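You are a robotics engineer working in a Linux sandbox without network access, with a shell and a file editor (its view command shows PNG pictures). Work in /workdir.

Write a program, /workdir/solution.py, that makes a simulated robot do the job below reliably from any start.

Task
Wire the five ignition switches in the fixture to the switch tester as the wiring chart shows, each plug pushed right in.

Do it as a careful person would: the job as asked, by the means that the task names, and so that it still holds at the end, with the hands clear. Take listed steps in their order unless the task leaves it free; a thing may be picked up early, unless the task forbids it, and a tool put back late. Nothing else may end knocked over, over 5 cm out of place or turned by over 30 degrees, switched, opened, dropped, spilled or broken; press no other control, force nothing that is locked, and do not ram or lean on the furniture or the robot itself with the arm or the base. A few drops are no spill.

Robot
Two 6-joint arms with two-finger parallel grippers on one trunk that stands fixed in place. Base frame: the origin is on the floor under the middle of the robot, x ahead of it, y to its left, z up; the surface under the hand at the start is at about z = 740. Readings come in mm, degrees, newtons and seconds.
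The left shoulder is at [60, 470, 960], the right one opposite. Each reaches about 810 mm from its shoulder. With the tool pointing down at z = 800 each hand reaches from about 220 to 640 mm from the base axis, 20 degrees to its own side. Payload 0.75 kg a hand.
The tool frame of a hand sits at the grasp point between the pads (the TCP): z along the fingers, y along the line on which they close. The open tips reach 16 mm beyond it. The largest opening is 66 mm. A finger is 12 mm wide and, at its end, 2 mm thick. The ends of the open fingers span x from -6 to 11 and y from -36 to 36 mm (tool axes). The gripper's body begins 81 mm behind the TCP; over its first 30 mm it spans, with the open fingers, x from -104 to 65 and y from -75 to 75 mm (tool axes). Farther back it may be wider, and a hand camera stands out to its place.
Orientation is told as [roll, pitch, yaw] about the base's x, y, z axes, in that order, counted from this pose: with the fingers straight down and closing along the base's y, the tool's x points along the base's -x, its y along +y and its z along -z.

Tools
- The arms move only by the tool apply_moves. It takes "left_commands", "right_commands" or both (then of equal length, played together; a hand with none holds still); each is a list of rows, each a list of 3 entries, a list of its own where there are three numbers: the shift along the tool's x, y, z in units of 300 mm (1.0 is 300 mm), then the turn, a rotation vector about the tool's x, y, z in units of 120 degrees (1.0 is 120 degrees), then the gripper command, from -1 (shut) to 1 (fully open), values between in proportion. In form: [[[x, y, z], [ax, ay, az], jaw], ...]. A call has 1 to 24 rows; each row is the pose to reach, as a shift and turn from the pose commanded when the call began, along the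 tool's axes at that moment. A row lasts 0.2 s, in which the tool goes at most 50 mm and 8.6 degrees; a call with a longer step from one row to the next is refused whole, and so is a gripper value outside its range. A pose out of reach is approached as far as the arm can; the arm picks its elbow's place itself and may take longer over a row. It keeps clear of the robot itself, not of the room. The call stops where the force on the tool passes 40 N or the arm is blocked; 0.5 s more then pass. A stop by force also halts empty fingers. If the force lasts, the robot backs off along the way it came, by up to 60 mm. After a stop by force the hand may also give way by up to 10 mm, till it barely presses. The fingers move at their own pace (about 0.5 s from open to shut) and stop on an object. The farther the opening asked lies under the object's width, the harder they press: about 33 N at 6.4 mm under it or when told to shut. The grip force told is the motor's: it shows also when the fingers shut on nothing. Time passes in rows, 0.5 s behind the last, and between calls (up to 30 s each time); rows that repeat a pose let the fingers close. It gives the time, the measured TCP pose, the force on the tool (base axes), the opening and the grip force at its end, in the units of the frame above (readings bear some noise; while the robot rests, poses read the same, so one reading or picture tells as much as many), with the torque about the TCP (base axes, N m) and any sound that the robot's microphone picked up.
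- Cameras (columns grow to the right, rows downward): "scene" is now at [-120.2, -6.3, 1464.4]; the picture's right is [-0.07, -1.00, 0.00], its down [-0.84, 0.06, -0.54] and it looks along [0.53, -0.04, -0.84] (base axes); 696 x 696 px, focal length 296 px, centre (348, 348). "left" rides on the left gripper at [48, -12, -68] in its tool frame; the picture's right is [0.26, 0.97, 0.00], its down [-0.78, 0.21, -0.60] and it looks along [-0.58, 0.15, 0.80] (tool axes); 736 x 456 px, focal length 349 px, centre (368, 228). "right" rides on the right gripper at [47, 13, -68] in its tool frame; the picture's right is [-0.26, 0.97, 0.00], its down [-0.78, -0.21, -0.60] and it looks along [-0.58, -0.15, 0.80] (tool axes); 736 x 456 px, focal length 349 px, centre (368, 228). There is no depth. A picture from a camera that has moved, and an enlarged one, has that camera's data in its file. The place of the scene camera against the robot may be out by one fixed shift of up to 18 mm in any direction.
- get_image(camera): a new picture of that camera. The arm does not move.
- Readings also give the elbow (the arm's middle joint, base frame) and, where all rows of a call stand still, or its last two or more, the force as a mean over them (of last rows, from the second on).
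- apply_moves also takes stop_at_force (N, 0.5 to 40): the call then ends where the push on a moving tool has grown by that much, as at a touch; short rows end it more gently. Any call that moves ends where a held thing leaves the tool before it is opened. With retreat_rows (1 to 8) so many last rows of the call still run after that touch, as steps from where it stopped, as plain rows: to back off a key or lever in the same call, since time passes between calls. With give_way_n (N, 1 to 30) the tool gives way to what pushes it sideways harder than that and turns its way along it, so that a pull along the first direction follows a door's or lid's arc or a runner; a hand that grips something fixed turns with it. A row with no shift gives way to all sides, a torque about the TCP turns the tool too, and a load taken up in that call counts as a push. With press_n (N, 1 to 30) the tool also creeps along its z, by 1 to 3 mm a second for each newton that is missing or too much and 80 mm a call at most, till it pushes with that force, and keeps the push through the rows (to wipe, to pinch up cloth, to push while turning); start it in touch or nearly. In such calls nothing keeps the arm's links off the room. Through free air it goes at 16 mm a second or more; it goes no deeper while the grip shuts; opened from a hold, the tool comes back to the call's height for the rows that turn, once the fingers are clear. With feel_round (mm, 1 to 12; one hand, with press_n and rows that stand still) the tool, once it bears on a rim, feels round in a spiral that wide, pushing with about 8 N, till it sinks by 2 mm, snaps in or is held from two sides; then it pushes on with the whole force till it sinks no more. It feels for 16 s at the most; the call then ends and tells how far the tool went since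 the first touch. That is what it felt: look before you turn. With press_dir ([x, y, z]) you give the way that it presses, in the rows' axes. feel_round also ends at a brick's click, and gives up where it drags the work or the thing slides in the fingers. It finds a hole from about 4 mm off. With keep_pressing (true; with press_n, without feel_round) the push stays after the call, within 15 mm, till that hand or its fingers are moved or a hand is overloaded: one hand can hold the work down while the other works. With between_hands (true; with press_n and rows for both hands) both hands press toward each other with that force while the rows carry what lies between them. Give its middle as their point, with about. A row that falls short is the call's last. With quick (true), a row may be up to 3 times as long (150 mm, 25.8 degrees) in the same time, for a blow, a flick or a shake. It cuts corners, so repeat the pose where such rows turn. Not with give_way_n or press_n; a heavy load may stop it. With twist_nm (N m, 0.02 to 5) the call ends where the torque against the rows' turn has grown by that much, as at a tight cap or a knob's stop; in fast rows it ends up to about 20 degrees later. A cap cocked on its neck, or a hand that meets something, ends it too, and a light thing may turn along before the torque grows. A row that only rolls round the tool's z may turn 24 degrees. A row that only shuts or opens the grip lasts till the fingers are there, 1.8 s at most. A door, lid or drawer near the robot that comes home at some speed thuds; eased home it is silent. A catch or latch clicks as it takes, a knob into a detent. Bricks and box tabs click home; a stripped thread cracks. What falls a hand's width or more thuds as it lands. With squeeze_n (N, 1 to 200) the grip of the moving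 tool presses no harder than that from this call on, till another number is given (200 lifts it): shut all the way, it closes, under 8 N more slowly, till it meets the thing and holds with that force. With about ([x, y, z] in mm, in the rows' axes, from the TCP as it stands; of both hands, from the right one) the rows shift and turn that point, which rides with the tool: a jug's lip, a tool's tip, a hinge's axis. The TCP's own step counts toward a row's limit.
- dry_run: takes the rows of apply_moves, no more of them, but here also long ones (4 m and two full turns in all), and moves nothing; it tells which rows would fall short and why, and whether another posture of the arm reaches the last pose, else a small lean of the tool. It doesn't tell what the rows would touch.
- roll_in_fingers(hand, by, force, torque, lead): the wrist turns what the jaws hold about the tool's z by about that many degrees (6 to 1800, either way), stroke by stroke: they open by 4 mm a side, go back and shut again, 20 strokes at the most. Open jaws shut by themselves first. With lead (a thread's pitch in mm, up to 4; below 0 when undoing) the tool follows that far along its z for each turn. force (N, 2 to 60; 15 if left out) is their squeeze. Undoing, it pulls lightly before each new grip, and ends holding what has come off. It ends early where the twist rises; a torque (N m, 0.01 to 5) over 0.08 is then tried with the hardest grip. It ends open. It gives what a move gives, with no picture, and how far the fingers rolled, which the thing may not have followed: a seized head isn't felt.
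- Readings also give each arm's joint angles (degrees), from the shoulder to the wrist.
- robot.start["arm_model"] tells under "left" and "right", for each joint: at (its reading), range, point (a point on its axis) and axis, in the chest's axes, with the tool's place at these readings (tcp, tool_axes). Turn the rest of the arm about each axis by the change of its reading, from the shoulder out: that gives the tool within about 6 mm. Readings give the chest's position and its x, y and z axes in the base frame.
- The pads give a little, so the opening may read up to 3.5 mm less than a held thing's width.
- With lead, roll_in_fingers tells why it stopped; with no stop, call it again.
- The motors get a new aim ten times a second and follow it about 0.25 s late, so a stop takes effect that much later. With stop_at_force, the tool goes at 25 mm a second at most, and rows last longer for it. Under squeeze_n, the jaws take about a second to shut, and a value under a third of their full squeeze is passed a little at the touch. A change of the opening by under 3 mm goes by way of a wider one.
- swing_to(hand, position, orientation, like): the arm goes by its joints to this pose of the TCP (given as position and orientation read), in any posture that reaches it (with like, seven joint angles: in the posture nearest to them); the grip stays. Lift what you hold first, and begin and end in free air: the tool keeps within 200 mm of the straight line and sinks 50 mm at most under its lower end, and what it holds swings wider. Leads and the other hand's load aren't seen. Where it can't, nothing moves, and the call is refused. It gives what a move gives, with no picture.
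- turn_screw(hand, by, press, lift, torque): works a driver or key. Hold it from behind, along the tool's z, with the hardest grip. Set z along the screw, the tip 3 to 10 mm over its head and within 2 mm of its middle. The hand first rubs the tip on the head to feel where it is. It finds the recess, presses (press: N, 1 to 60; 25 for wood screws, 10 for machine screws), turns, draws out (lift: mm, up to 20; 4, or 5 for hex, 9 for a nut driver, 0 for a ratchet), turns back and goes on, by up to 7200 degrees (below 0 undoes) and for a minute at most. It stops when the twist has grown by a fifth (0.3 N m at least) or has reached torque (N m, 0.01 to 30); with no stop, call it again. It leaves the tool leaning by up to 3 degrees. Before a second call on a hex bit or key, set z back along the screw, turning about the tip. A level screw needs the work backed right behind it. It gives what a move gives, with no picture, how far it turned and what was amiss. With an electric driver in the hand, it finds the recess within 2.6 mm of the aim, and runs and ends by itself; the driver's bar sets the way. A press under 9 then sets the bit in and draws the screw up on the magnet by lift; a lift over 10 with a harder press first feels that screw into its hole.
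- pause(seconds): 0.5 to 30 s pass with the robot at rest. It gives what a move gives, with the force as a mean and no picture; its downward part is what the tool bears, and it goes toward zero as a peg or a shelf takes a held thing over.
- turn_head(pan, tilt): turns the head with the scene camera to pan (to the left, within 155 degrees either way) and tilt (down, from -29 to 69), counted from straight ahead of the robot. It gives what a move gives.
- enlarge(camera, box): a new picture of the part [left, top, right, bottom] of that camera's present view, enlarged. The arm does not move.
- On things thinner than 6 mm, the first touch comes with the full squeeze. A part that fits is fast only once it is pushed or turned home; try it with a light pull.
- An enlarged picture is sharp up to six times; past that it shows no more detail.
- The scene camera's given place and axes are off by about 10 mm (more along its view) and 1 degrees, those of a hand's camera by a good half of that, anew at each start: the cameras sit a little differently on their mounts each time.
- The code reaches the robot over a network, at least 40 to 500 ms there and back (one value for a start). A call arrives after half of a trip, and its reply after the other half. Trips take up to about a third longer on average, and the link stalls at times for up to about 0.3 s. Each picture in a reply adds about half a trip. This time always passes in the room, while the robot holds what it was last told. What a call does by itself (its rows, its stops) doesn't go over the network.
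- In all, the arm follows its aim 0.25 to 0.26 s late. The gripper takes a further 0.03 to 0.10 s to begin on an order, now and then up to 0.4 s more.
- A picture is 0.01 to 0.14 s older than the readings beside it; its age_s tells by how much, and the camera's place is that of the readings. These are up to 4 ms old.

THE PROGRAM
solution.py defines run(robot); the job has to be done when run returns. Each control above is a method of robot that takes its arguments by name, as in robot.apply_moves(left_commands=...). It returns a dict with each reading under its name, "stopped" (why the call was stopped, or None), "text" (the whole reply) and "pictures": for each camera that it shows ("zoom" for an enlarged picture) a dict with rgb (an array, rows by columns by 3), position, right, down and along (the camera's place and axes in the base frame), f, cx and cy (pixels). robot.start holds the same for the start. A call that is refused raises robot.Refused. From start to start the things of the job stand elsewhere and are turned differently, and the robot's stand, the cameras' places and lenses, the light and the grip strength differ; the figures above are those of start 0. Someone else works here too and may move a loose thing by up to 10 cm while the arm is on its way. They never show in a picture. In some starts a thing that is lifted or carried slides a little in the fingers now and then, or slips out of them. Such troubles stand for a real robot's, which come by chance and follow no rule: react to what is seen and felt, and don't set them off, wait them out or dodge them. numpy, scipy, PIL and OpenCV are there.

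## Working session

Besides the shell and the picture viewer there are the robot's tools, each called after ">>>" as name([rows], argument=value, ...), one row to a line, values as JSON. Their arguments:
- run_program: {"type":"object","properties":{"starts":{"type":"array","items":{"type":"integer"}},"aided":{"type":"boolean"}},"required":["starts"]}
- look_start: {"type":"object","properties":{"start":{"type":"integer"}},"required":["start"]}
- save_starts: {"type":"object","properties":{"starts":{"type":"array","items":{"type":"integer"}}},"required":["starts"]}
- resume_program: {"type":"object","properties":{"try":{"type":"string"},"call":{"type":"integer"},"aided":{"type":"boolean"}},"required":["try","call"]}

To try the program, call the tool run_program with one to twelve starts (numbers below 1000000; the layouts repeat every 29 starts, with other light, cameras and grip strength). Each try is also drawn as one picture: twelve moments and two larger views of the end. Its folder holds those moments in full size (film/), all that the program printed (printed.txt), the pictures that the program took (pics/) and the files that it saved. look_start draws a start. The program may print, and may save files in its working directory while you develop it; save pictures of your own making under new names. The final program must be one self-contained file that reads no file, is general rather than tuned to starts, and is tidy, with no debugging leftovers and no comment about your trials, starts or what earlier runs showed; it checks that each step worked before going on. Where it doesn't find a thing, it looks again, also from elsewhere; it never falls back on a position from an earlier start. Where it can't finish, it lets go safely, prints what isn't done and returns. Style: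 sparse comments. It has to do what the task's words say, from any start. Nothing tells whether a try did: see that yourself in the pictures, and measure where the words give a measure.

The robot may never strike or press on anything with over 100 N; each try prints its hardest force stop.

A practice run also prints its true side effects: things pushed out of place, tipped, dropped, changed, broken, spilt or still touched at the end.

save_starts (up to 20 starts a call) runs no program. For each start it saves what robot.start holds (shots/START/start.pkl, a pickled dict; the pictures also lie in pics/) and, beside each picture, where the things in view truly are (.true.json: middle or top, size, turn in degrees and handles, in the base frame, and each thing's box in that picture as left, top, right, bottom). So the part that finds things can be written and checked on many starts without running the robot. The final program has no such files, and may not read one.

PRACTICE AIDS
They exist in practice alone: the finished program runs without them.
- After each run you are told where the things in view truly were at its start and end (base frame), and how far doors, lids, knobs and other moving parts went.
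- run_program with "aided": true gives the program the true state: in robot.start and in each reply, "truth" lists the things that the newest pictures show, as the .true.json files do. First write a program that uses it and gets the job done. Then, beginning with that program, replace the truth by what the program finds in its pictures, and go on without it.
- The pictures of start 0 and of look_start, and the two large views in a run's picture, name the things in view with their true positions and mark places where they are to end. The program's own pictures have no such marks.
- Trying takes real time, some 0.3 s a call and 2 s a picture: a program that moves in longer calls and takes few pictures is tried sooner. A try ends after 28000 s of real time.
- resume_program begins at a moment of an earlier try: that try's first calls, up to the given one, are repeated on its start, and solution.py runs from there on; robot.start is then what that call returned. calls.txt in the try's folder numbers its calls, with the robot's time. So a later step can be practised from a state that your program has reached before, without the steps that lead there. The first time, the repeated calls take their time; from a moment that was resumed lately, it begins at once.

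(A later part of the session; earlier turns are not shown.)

View /workdir/view/a.png

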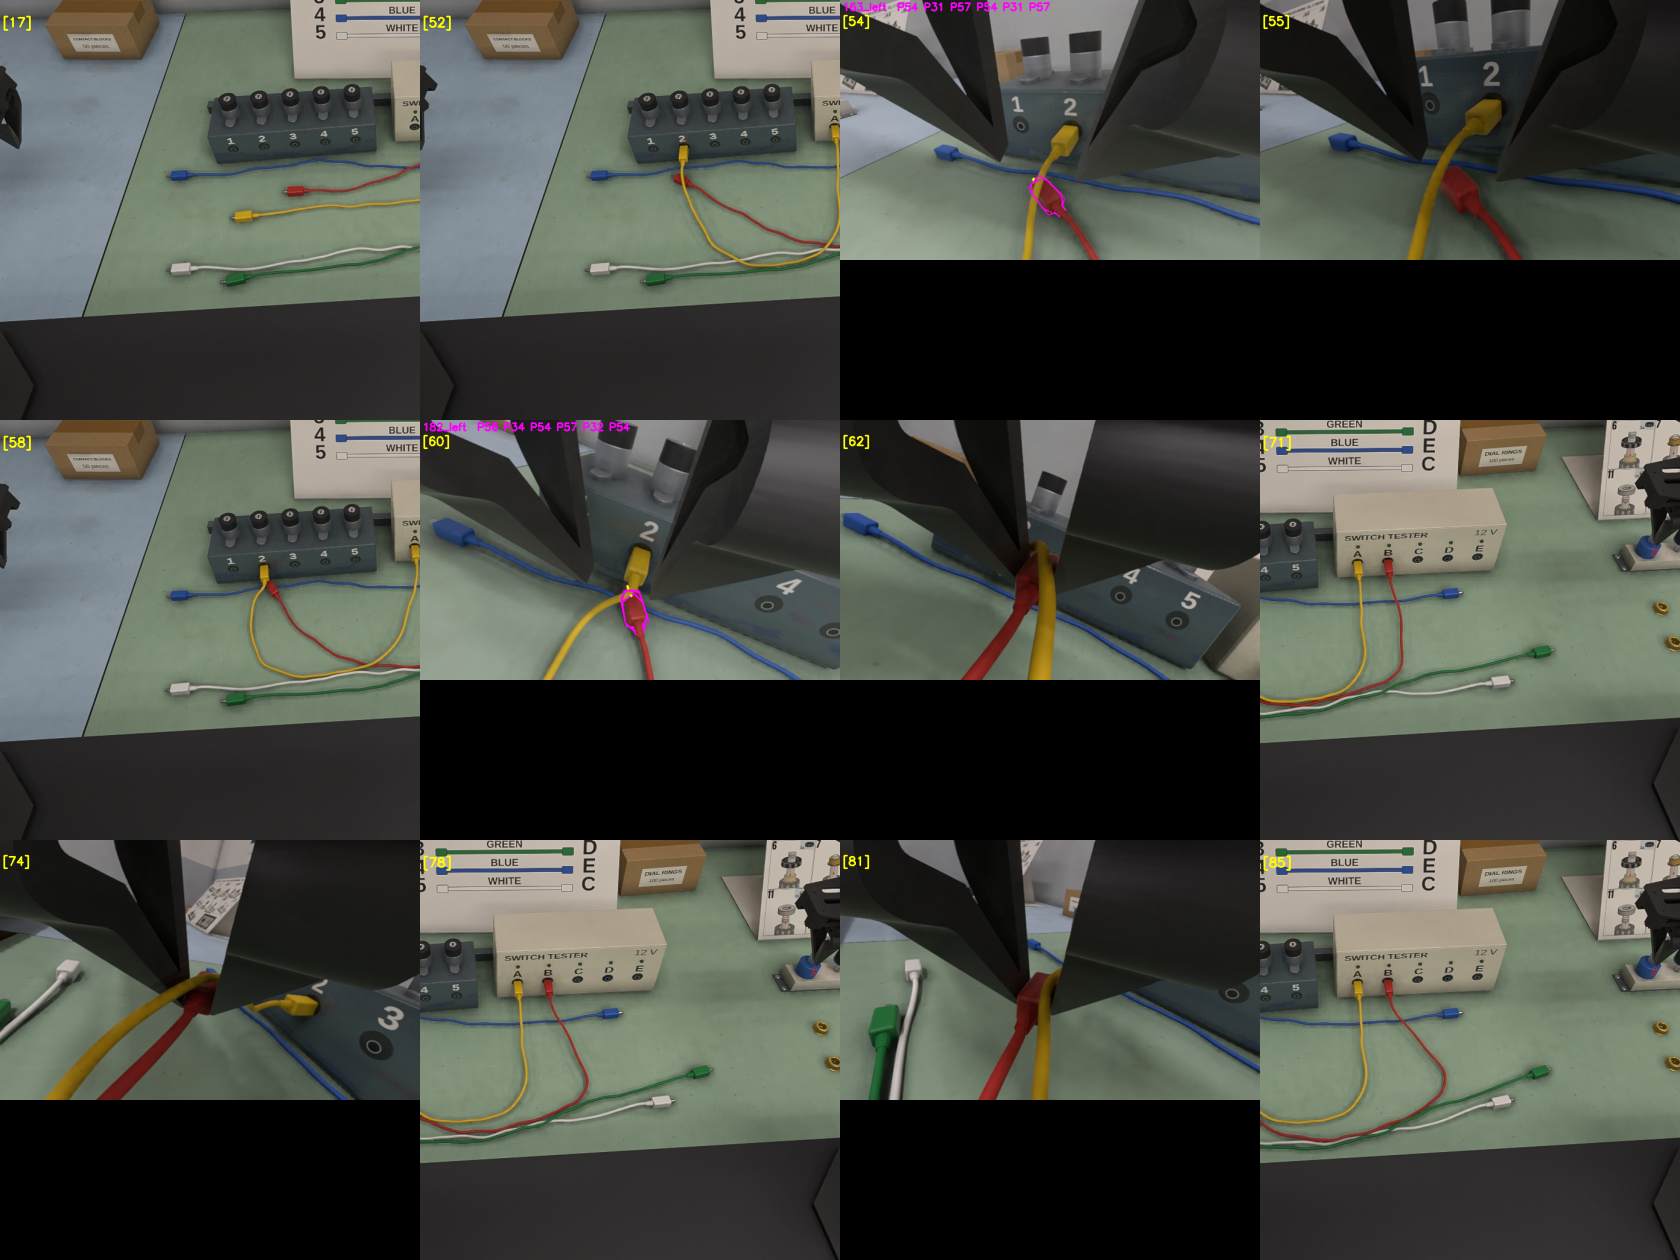

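```bash
cd /workdir && wc -l dev/parts/*.py && cat dev/wrapper.py
```

```text
   91 dev/parts/a_base.py
  166 dev/parts/b_view.py
  144 dev/parts/c_plug.py
  240 dev/parts/d_panel.py
  228 dev/parts/e_arm.py
  215 dev/parts/f_survey.py
  276 dev/parts/g_grasp.py
  288 dev/parts/h_job.py
 1648 total
import sys; sys.path.insert(0,'/workdir/dev')
import hooks, traceback
import main as M
def run(robot):
    sys.stdout=open('log.txt','w')
    try: M.run(hooks.Spy(robot))
    except Exception: traceback.print_exc(file=sys.stdout)
    hooks.save(); sys.stdout.close(); sys.stdout=sys.__stdout__
```

```bash
cd /workdir && cat dev/parts/g_grasp.py
```

```text
# ---------------------------------------------------------------- picking up

# Where a well held plug lies in the tool frame.
WELL_HELD = pose([3.9, 0, 10.9], tool_rotation().T)
LEAD = 490.0


def box_points(low, high, step=12.0):
    return grid(*(np.linspace(a, b, int((b - a) / step) + 2) for a, b in zip(low, high)))


def finger_points(opening, ups):
    return np.array([[x, side * (opening / 2 + thick), 16 - up] for up in ups for side in (-1, 1)
                     for x in (-1.4 - 0.36 * up, 8.3 + 0.2 * up) for thick in (0, 2.5 + 0.43 * min(up, 48))])


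HAND = np.concatenate([box_points((-24, -76, -112), (24, 76, -78)), box_points((-104, -25, -150), (-20, 25, -95), 25),
                       box_points((24, -26, -100), (66, 26, -63), 20), box_points((-35, -35, -210), (35, 35, -112), 35)])
FIXTURE = [((0, -135, -60), (90, 135, 35)), ((22, -116, 0), (68, 116, 74))]
TESTER = [((0, -135, -60), (90, 135, 75))]
WIRED = [((-40, -7, -7), (0, 7, 7)), ((-62, -5, -16), (-40, 5, 0))]


def clearance(bench, tool, opening):
    """The least distance from the hand to the boxes and the plugs in them, and from its body to the bench."""
    points = place(tool, np.r_[HAND, finger_points(opening, range(0, 91, 10))])
    least = points[:len(HAND), 2].min() - TABLE - 6
    for panel, boxes in zip(bench.panels, (FIXTURE, TESTER)):
        local = place(inv(panel.frame), points)
        for low, high in boxes + [box + SOCKETS[index] for index in panel.taken for box in WIRED]:
            beyond = np.maximum(np.subtract(low, local), local - high)
            least = min(least, (norm(beyond.clip(0), axis=1) + beyond.max(1).clip(None, 0)).min())
    return least


def off_square(roll):
    return (roll + 45) % 90 - 45


def attitude(plug):
    """A plug's roll, counted from its nearest flat side, and its pitch."""
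    roll, pitch, _ = Rotation.from_matrix(plug[:3, :3]).as_euler("xyz", degrees=True)
    return off_square(roll), pitch


class Grasp:
    """The tool's pose round a lying plug, with the fingertips down on what the plug lies on.

    A backward grasp only serves to move the plug to a better place. A sliding one comes in low from behind
    and leaves the same way, which draws the plug out from under other leads.
    """

    def __init__(self, plug, backward, yaw, tilt, lean, slanting, sliding):
        self.backward, self.leaning = backward, abs(lean) > 10
        plug = plug @ ABOUT_TURN if backward else plug
        roll, pitch = attitude(plug)
        facing = turn((heading(plug) + yaw) * Z)
        rotation = tool_rotation(heading(plug) + yaw, np.clip(TILT - pitch + tilt, 15, 39), lean)
        self.up, self.back = facing @ turn(lean * X) @ Z, -0.8 * slanting * facing @ X
        self.narrow = 15 + 0.1 * abs(off_square(lean - roll)) + 0.25 * abs(yaw)
        self.wide = self.narrow + 8
        tool = pose(place(plug, -1.5 * X) - rotation @ WELL_HELD[:3, 3], rotation)
        spare = place(tool, finger_points(self.narrow, [0]))[:, 2].min() - (plug[2, 3] - BODY[2])
        self.tool = shifted(tool, -self.up * min(spare, 0) / self.up[2])
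        self.hover = self.above(60 if slanting else 42)
        self.way_in, self.way_out = [self.above(18), self.above(12)], self.tool
        if sliding:
            behind = -turn(heading(plug) * Z) @ X
            *self.way_in, self.way_out = (shifted(self.tool, distance * behind + height * self.up)
                                          for distance, height in ((45, 26), (45, 7), (60, 4)))

    def above(self, height):
        return shifted(self.tool, height * self.up + max(0, height - 14) * self.back)

    def hindrance(self, bench, arm):
        """A cost for coming near the boxes, the robot itself, the bench's ends or the arm's limits."""
        room = min(clearance(bench, self.hover, self.wide) - 6,
                   *(clearance(bench, tool, self.narrow) for tool in (self.tool, self.way_out)),
                   *(clearance(bench, tool, self.wide) for tool in (self.above(30), *self.way_in, self.above(6))))
        self.room = room  #DEBUG
        if room < -2:
            return np.inf
        spare = min(map(arm.room_to_spare, (self.tool, self.hover, self.way_out)))
        if spare < 2:
            return np.inf
        x, y, _ = np.r_[place(self.tool, HAND), place(self.hover, HAND)].T
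        return (0.5 * max(0, 11 - room) + 3 * max(0, 5 - room) + 0.5 * max(0, 8 - spare)
                + 0.15 * max(0, 190 - x.min()) + 0.05 * max(0, np.abs(y).max() - 480))


def plan_grasp(bench, arm, plug, earlier=None, limit=40):
    """The plainest grasp that the arm reaches, near an earlier plan and unlike those that failed; or None."""
    roll = attitude(plug)[0]
    buried = any(norm((other - plug)[:3, 3]) < 30 for other in bench.buried_plugs)
    queue = []
    for option in itertools.product((0, 1), range(-42, 43, 6), (0, -6, 6, 12), range(-36, 37, 6), (1, 0), {0, buried}):
        backward, yaw, tilt, lean, slanting, sliding = option
        cost = (7 * backward + abs(yaw) / 15 + yaw ** 2 / 400 + abs(tilt) / 5 + abs(lean) / 20 + lean ** 2 / 80
                + max(0, abs(off_square(lean - (-roll if backward else roll))) - 24) / 3
                + 1.5 * (1 - slanting) + 12 * (buried - sliding))
        queue.append((cost, False, option))
    heapq.heapify(queue)
    failed = [tool for tool in bench.failed_grasps if norm((tool - plug)[:3, 3]) < 40]
    while queue[0][0] < limit:
        cost, weighed, option = heapq.heappop(queue)
        grasp = Grasp(plug, *option)
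        if not weighed:
            cost += sum(4 * np.exp(-(angle_between(tool, grasp.tool) / 15) ** 2) for tool in failed)
            cost += max(0, angle_between(earlier.tool, grasp.tool) - 8) / 4 if earlier else 0
            heapq.heappush(queue, (cost + grasp.hindrance(bench, arm) if cost < limit else np.inf, True, option))
        elif min(grasp.tool[0, 3], grasp.way_out[0, 3]) > 340 or arm.reaches(grasp.hover, grasp.tool, grasp.way_out):
            grasp.hindrance(bench, arm); grasp.info = (round(cost, 1), round(grasp.room), *option)  #DEBUG
            return grasp
    return None


def find_lying(bench, arm, colour, plug, reach):
    """Looks from the hand for a lying plug near where it is expected, and returns its pose."""
    view, tool = arm.look(), arm.tool
    steps = np.arange(-1, 1.01, 1 / 14) * reach
    frames = [inv(tool) @ shifted(plug, up * Z) @ pose(rotation=turn(yaw * Z))
              for yaw in (-24, -12, 0, 12, 24) for up in (-8, 0, 8, 18)]
    score, frame = search_plug(view, colour, frames, grid(steps, steps, [0]) @ tool[:3, :3])
    ray = frame[:3, 3] - view.eye
    level = pose(view.eye + ray * (plug[2, 3] - place(tool, view.eye)[2]) / (tool[2, :3] @ ray), frame[:3, :3])
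    fits = [fit_plug(view, colour, start @ pose(rotation=turn(roll * X)), level, [8, 8, 3, 15, 4, 10])
            for start in (level, frame) for roll in (0, -30, 30)]
    frame, found = max(fits, key=lambda fit: fit[1])
    note(f'  lying {score:.2f} {found:.0f}', place(tool, frame[:3, 3]) - plug[:3, 3], angles(plug[:3, :3].T @ (tool @ frame)[:3, :3]))
    if score < 0.5 or found < 28:
        bench.false_plugs.append((colour, plug))
        raise Trouble(f"the {colour} plug is not where it was")
    if covered(view, colour, frame) > 0.05:
        note('  BURIED', covered(view, colour, frame))
        bench.buried_plugs.append(tool @ frame)
    return tool @ right_way_round(view, colour, frame)


def find_held(arm, colour, expected):
    """The pose of the plug in the fingers."""
    if arm.gap < 8:
        raise Trouble(f"the {colour} plug is not in the fingers")
    view = arm.look(expected[:3, 3], 90)
    steps = np.arange(-7, 7.1)
    fits = []
    for pitch in (0, -15, 15):
        frames = [expected @ pose(rotation=turn((pitch + more) * Y)) for more in (0, -5, 5)]
        _, frame = search_plug(view, colour, frames, grid(steps, [0], steps))
        square = pose(frame[:3, 3] * [1, 0, 1], WELL_HELD[:3, :3])
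        fits.append(fit_plug(view, colour, frame, square, [5, 0.15, 5, 0.5, 6, 0.5]))
    frame, found = max(fits, key=lambda fit: fit[1])
    note(f'  held {found:.0f}', place(inv(WELL_HELD), frame[:3, 3]), angles(WELL_HELD[:3, :3].T @ frame[:3, :3]), 'gap', arm.gap)
    if found < 16:
        raise Trouble(f"the {colour} plug was not seen in the fingers")
    return frame


def lift(bench, arm, colour, grasp):
    """Lifts a gripped plug a little and returns a view of it; lays it back if another lead has come up with it."""
    low = grasp.way_out
    if low is not grasp.tool:
        arm.move(low, pace=10, hold=0, free=False)
    away = np.clip(300 - low[0, 3], -max(0, 30 - clearance(bench, low, grasp.wide)), 30)
    arm.move(shifted(low, 45 * Z + away * X), pace=20)
    view = arm.look()
    note(f'  lifted cover {covered(view, colour, WELL_HELD):.2f} tail {cable_at_tail(view, colour, WELL_HELD):.2f}')
    if bench.snagged.count(colour) < 4 and covered(view, colour, WELL_HELD) > 0.2:
        bench.snagged.append(colour)
        bench.buried_plugs.append(low)
        arm.move(shifted(low, 15 * Z), shifted(low, 2 * Z), pace=8, free=False)
        arm.set_opening(grasp.wide)
        raise Trouble(f"another lead lies over the {colour} plug")
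    return view


def pick(bench, arm, colour, plug, grasp):
    """Picks a plug up. Returns its pose in the tool frame, as far as the grasp tells it."""
    def replan(earlier):
        grasp = plan_grasp(bench, arm, plug, earlier)
        if grasp is None:
            bench.failed_grasps.append(earlier.tool)
            raise Trouble(f"the {arm.side} hand can't get at the {colour} plug")
        if angle_between(grasp.tool, earlier.tool) > 25:
            arm.move(earlier.hover, shifted(earlier.hover, 50 * Z), shifted(grasp.hover, 50 * Z), grasp.hover)
        return grasp

    arm.move(shifted(grasp.hover, 80 * Z + max(0, 290 - plug[0, 3]) * X), grasp.hover, opening=grasp.wide, pace=45)
    seen = find_lying(bench, arm, colour, plug, 35)
    arm.offset = (plug - seen)[:3, 3].clip(-6, 6)
    plug = shifted(seen, arm.offset)
    grasp = replan(grasp)
    arm.move(grasp.above(40), grasp.above(26), opening=grasp.wide, pace=15)
    plug = find_lying(bench, arm, colour, plug, 12)
    grasp = replan(grasp)
    bench.failed_grasps.append(grasp.tool)

    # The fingers narrow above any cable that lies beside the plug, and only then go right down.
    arm.move(*grasp.way_in, grasp.above(5), opening=grasp.wide, pace=7)
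    note('  grasp', *grasp.info, 'err', (arm.tool - grasp.above(5))[:3, 3] @ plug[:3, :3], arm.force)
    arm.set_opening(grasp.narrow)
    arm.move(grasp.above(-3.5 if grasp.leaning else -1.5), pace=4, free=False)
    note('  down', arm.gap, 'err', (arm.tool - grasp.tool)[:3, 3] @ plug[:3, :3], arm.force)
    if arm.force[2] > 18:
        arm.relax()
    arm.set_opening(0)
    if arm.gap < 8:
        raise Trouble(f"the fingers missed the {colour} plug")
    held = pose(place(inv(arm.tool), plug[:3, 3]) * [1, 0, 1], WELL_HELD[:3, :3])
    view = lift(bench, arm, colour, grasp)
    return held @ ABOUT_TURN if grasp.backward or cable_at_tail(view, colour, WELL_HELD) < 0.2 else held


def put_down(bench, arm, colour, held, side):
    """Lays the held plug on a bare patch in front of a box, pointing outward."""
    panel, sign = bench.panels[side], bench.arm_for(bench.panels[side]).sign
    here = arm.tool @ held
    busy = ndimage.gaussian_filter(bench.clutter(colour), 16)
    spots = grid(np.arange(310, panel.frame[0, 3] - 100, 10), sign * np.arange(40, 400, 10), [LYING + 1.5])
    outward = sign * (spots[:, 1] - here[1, 3])
    costs = 2500 * on_map(busy, spots) + norm(spots - here[:3, 3], axis=1) + 1.5 * outward.clip(0)
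    for end in bench.wired_ends(colour):
        costs += 10 * (norm(spots - end, axis=1) - 0.9 * LEAD).clip(0)
    backward = held[:3, 0] @ WELL_HELD[:3, 0] < 0
    spots = spots[np.argsort(costs)][:200]
    for spot, yaw in itertools.chain(itertools.product(spots, np.array([70, 90, 45]) * sign + 180 * backward),
                                     itertools.product(spots, [heading(arm.tool @ WELL_HELD)])):
        tool = pose(rotation=tool_rotation(yaw))
        tool = shifted(tool, spot - place(tool, held[:3, 3]))
        tool = shifted(tool, Z * max(0, TABLE + 1 - place(tool, finger_points(13, [0]))[:, 2].min()))
        if min(arm.room_to_spare(shifted(tool, up * Z)) for up in (0, 60)) > 5 and clearance(bench, tool, 30) > 15:
            note('  put down', spot, yaw)
            arm.move(bench.in_the_open(arm.tool, 10), shifted(tool, 50 * Z), shifted(tool, 15 * Z), pace=30)
            arm.move(tool, pace=6, free=False)
            return


def free_stretches(bench, colour, plug):
    """Yields poses along a lead, from a plug onward, where its cable lies straight and apart from others."""
    like = bench.leads[colour]
    cells = CELLS[(ndimage.gaussian_filter(like, 1) > 0.6) & (ndimage.maximum_filter(bench.clutter(colour), 17) < 0.4)]
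    distances = norm(cells - plug[:3, 3], axis=1)
    line, last = np.arange(-15, 16)[:, None] * X, 35
    for distance, cell in zip(np.sort(distances), cells[np.argsort(distances)]):
        if last + 15 < distance < 280:
            frames = [pose(cell, turn(yaw * Z)) for yaw in range(-90, 90, 6)]
            scores = [on_map(like, place(frame, line)).mean() for frame in frames]
            if max(scores) > 0.75:
                last = distance
                yield frames[np.argmax(scores)]


def draw_out(bench, colour, plug):
    """Pulls a plug that no hand can get at toward the open, by its cable."""
    if search_plug(bench.look(plug[:3, 3], 200), colour, [plug], grid(*[(-2, 0, 2)] * 2, [0]))[0] < 0.75:
        return
    for stretch, arm in itertools.product(free_stretches(bench, colour, plug), bench.arms):
        pull = 50 * unit((stretch - plug)[:3, 3]) + 12 * Z
        pull[0] += np.clip(340 - stretch[0, 3] - pull[0], -80, 80)
        grasp = plan_grasp(bench, arm, stretch, limit=12)
        if grasp and arm.room_to_spare(shifted(grasp.tool, pull)) > 2:
            break
    else:
        return
    bench.failed_grasps.append(grasp.tool)
    arm.move(shifted(grasp.hover, 80 * Z), grasp.hover, opening=grasp.wide, pace=45)
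    arm.move(grasp.above(30), *grasp.way_in, pace=10)
    for height in range(4, -9, -2):
        arm.move(grasp.above(height), pace=4, free=False)
        note('  TUG down', height, arm.force, (arm.tool - grasp.tool)[:3, 3])
        if arm.force[2] > 10:
            break
    arm.set_opening(0)
    note('  TUG', arm.side, stretch[:3, 3], heading(stretch), *grasp.info, 'gap', arm.gap, 'by', pull)
    arm.move(shifted(grasp.tool, 8 * Z), shifted(grasp.tool, pull), pace=15, free=False)
```

```bash
cd /workdir && cat dev/parts/h_job.py
```

```text
# ---------------------------------------------------------------- plugging in

PIN = PIN_TIP - BODY[0]
HOME = 0.8
TRIES = ((0, 0), (0, 0.8), (0, 0), (0, -1), (1.2, 0.4), (-1.2, 0.4), (0, 1.8))


def check_hold(arm, colour, held):
    """Raises Trouble unless the plug lies square and far enough forward in the fingers."""
    ahead, _, up = place(inv(WELL_HELD), held[:3, 3])
    pitch = angles(WELL_HELD[:3, :3].T @ held[:3, :3])[1]
    if not (10 < arm.gap < 13.5 and -4.5 < ahead < 9 and -6.5 < up and -14 < pitch < 16):
        raise Trouble(f"the {colour} plug lies badly in the fingers")


class Insertion:
    """Brings a held plug to its socket and pushes it home."""

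    def __init__(self, bench, colour, side, held):
        self.bench, self.colour, self.held = bench, colour, held
        self.panel, self.index = bench.panels[side], bench.chart[colour][side]
        self.arm = bench.arm_for(self.panel)
        self.lean = 0

        def cost(lean):
            self.lean = lean
            spare = min(self.arm.room_to_spare(self.tool_for(*where)) for where in ((-18, 0), (20, 0), (35, 75)))
            return abs(lean) / 6 + max(0, 12 - spare)

        self.lean = min(range(-36, 37, 6), key=cost)

    def tool_for(self, short, up=0.0, aside=0.0):
        """The tool's pose with the pin's tip on the socket's axis, that far short of home."""
        pitch = angles(WELL_HELD[:3, :3].T @ self.held[:3, :3])[1]
        rotation = self.panel.frame[:3, :3] @ tool_rotation(0, np.clip(TILT + pitch, 19, 38), self.lean)
        tip = place(self.panel.seat(self.index, short, aside, up), PIN_TIP * X)
        return pose(tip - rotation @ place(self.held, PIN_TIP * X), rotation)

    def miss(self):
        """The pin's tip against its home, in the panel's axes."""
        return place(inv(self.panel.seat(self.index)) @ self.arm.tool @ self.held, PIN_TIP * X) - PIN_TIP * X

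    def sight(self, reach, learn=False):
        view = self.arm.look()
        view.held = None if self.arm.opening else self.held
        before = self.miss()  #DEBUG
        seen = self.bench.sight(self.arm, self.panel, view, reach, learn)
        note('  sight', seen is not None, before, '->', self.miss())
        return seen is not None

    def lookouts(self, opening):
        """Poses over the socket; first those close to it from which enough of the face shows past fingers and plug."""
        arm = self.arm
        view = View(arm.picture, arm.mount, arm.tint, opening or arm.gap)
        view.held = None if opening else self.held

        def cost(where):
            tool = self.tool_for(*where)
            shown = min(self.panel.in_sight(view, inv(shifted(tool, up * Z)) @ self.panel.frame) for up in (-7, 4))
            return norm(where - [35, 75, 0]) + max(0, 200 - shown) + 1000 * (arm.room_to_spare(tool) < 2)

        note('  lookouts', *[(str(w), round(cost(w))) for w in sorted(grid((35, 60), (55, 75, 95, 115, 135), (0, -25, 25)), key=cost)[:2]])
        return [self.tool_for(*where) for where in sorted(grid((35, 60), range(55, 140, 20), (0, -25, 25)), key=cost)]

    def approach(self, opening):
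        arm = self.arm
        arm.offset = np.zeros(3)
        way = [] if opening else [self.bench.in_the_open(arm.tool, 40)]
        for lookout in self.lookouts(opening)[:4]:
            arm.move(*way, lookout, opening=opening)
            way = []
            if arm.gap < 8:
                raise Trouble(f"the {self.colour} plug slipped out")
            if self.sight(20, learn=True):
                return
        self.bench.unseen.append(self.panel)
        raise Trouble("the sockets were not seen from the hand")

    def aim(self, aside, up):
        """Enters the socket's mouth, having come at it from behind so that no joint has slack left."""
        arm = self.arm
        arm.move(self.tool_for(PIN + 22), self.tool_for(PIN + 10), pace=15)
        self.held = find_held(arm, self.colour, self.held)
        check_hold(arm, self.colour, self.held)
        self.sight(6)
        for short in (6.0, 4.0, 2.5, 1.5):
            arm.move(self.tool_for(PIN + short, up, aside), pace=4)
            note('  aim', self.miss(), aside, up)
            if norm(self.miss()[1:] - [aside, up]) < 0.9:
                break
        if norm(self.miss()[1:] - [aside, up]) > 1.8:
            return False
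        arm.move(self.tool_for(PIN - 4, up, aside), pace=3, free=False)
        note('  enter', self.miss(), arm.force)
        return True

    def push(self):
        """Pushes harder step by step till the plug snaps in; gives up if it is blocked or slides off."""
        arm = self.arm
        arm.sounds = []
        try:
            for force, least in ((5, -13), (9, -10), (13, -8), (17, -6), (20, np.inf), (23, np.inf)):
                snapped = arm.heard("snap")
                arm.press(self.tool_for(-self.miss()[0] - 1), force * self.panel.frame[:3, 0])
                note('  more' if snapped else '  push', force, self.miss(), arm.force, arm.sounds)
                depth, *aside = self.miss()
                if snapped or depth > 1.5 or not arm.heard("snap") and (depth < least or norm(aside) > 5):
                    break
            arm.relax()
        except Trouble:
            pass
        return arm.heard("snap") and not arm.heard("pop")

    def plug_in(self):
        arm = self.arm
        self.approach(0)
        for dither in TRIES:
            if self.aim(*arm.best_aim + dither) and self.push():
                arm.best_aim += 0.35 * (self.miss()[1:].clip(-1.5, 2) - arm.best_aim)
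                return
            if self.miss()[0] > -1.5:
                raise Trouble(f"the box gave way before the {self.colour} plug")
        raise Trouble(f"the {self.colour} plug did not go in")

    def press_home(self):
        """Takes hold of a plug that stands out of its socket and pushes it again."""
        arm, short = self.arm, self.panel.taken[self.index]
        self.approach(25)
        arm.move(self.tool_for(short + 1, 25), pace=20)
        self.sight(6)
        arm.move(self.tool_for(short + 1, 10), self.tool_for(short + 1), pace=6)
        arm.set_opening(0)
        self.held = find_held(arm, self.colour, self.held)
        self.push()


def let_go(arm):
    """Opens the hand and takes it out of the way."""
    for attempt in range(3):
        try:
            if arm.opening < 24 or arm.opening < arm.gap + 5:
                arm.set_opening(min(max(26, arm.gap + 10), OPEN))
            tool = arm.tool
            if tool[2, 3] < 900:
                back = np.clip(325 - tool[0, 3], -45 * (attempt == 0), 90)
                arm.move(shifted(tool, 25 * Z - 15 * tool[:3, 2] * (attempt == 0)),
                         shifted(tool, [back, 0, max(40, 900 - tool[2, 3])]), hold=0)
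            return arm.park()
        except Trouble:
            note('TROUBLE in let_go', sys.exception())
            continue


# ---------------------------------------------------------------- the job

def wired_course(bench, colour):
    """Points along which a lead will lie once both its ends are in."""
    first, last = (panel.seat(index, 25) for panel, index in zip(bench.panels, bench.chart[colour]))
    t = np.linspace(0, 1, 40)[:, None]
    for bulge in range(40, 400, 10):
        a, b = (end[:2, 3] - bulge * end[:2, 0] for end in (first, last))
        course = (1 - t) ** 3 * first[:2, 3] + 3 * t * (1 - t) * ((1 - t) * a + t * b) + t ** 3 * last[:2, 3]
        if norm(np.diff(course, axis=0), axis=1).sum() > LEAD:
            break
    return course


def best_order(bench, plugs):
    """The order of leads in which the wired ones are least in the way of plugs that still lie."""
    def harm(colour, later):
        course = wired_course(bench, colour)
        total = 0.0
        for plug in plugs[later]:
            distance = norm(course - plug[:2, 3], axis=1)
            total += np.exp(-(distance.min() / 40) ** 2) + 2 * np.exp(-(distance[[0, -1]].min() / 70) ** 2) + plug[0, 3] / 1000
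        return total

    harms = {pair: harm(*pair) for pair in itertools.permutations(plugs, 2)}
    return min(itertools.permutations(plugs), key=lambda order: sum(map(harms.get, itertools.combinations(order, 2))))


def next_plug(bench, plugs, current, failures):
    """The plug to do next, as (colour, side, pose). A lead that is begun is finished first, unless it keeps failing."""
    colour = min(best_order(bench, plugs), key=lambda colour: (
        failures[colour] // 4, colour != current, len(bench.open_ends(colour)), len(bench.open_ends(colour)) - len(plugs[colour])))
    sides = bench.open_ends(colour)
    across = bench.panels[1].frame[:3, 3] - bench.panels[0].frame[:3, 3]
    lying = sorted(plugs[colour], key=lambda plug: plug[:3, 3] @ across)
    if len(lying) < len(sides):
        return colour, int((lying[0][:3, 3] - bench.panels[0].frame[:3, 3]) @ across > across @ across / 2), lying[0]

    def drag(option):
        seat = bench.panels[option[0]].seat(bench.chart[colour][option[0]], 60)
        return max(norm((seat - plug)[:3, 3]) for plug in lying if plug is not option[1] or len(lying) == 1)

    return colour, *min(zip(sides, lying), key=drag)


def fetch_and_plug_in(bench, colour, side, plug):
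    """Where a plug can't go in as it was picked up, it is laid down in a better place."""
    own = bench.arm_for(bench.panels[side])
    for arm in sorted(bench.arms, key=lambda arm: arm is not own):
        arm.offset = np.zeros(3)
        grasp = plan_grasp(bench, arm, plug)
        if grasp:
            break
    else:
        bench.false_plugs.append((colour, plug))
        draw_out(bench, colour, plug)
        raise Trouble(f"neither hand can get at the {colour} plug")
    held = WELL_HELD
    try:
        held = pick(bench, arm, colour, plug, grasp)
        if arm is not own or held[:3, 0] @ WELL_HELD[:3, 0] < 0 or arm.gap > 14:
            raise Trouble(f"the {colour} plug has to be picked up anew")
        held = find_held(arm, colour, held)
        check_hold(arm, colour, held)
        bench.failed_grasps.pop()
        Insertion(bench, colour, side, held).plug_in()
    except Trouble:
        note('  because', sys.exception())
        if arm.opening == 0 and arm.gap >= 8:
            put_down(bench, arm, colour, held, side)
        raise


def unfinished(bench):
    return [(colour, side) for colour, sockets in bench.chart.items() for side, panel in enumerate(bench.panels)
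            if panel.taken.get(sockets[side], np.inf) > HOME]


def wire(bench):
    """Plugs in one end after the other, each time checking all that is in so far."""
    failures, current, pressed, idle = dict.fromkeys(COLOURS, 0), None, [], 0
    for _ in range(40):
        try:
            if not bench.check_sockets():
                raise Trouble("a box is not to be seen")
            if bench.unseen:
                bench.inspect(bench.unseen.pop())
                continue
            standing = [(colour, side) for colour, side in unfinished(bench)
                        if side not in bench.open_ends(colour) and pressed.count((colour, side)) < 2]
            if standing:
                note('PRESS', standing)
                pressed.append(standing[0])
                Insertion(bench, *standing[0], WELL_HELD).press_home()
                continue
            if idle == 2 or not any(map(bench.open_ends, COLOURS)):
                return
            plugs = {colour: lying for colour, lying in bench.find_plugs().items() if lying}
            if not plugs:
                note('NOTHING')
                idle += 1
                continue
            current, side, plug = next_plug(bench, plugs, current, failures)
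            note(current, side, plug[:3, 3], round(heading(plug)))
            failures[current] += 1
            fetch_and_plug_in(bench, current, side, plug)
            failures[current] -= 1
        except Trouble:
            note('TROUBLE', sys.exception())
            continue
        finally:
            for arm in bench.arms:
                if not arm.parked:
                    let_go(arm)
    bench.check_sockets()


def run(robot):
    arms = [Arm(robot, side) for side in ("left", "right")]
    bench = Bench(robot, arms)
    try:
        for arm in arms:
            arm.calibrate()
        bench.survey()
    except Trouble as trouble:
        for arm in arms:
            let_go(arm)
        print(f"No lead is wired: {trouble}.")
        return
    wire(bench)
    note('END', unfinished(bench))
    for colour, side in unfinished(bench):
        print(f"Not done: the {colour} plug is not right in at the {('fixture', 'tester')[side]}.")
    if not unfinished(bench):
        print("All five switches are wired as the chart shows.")
```

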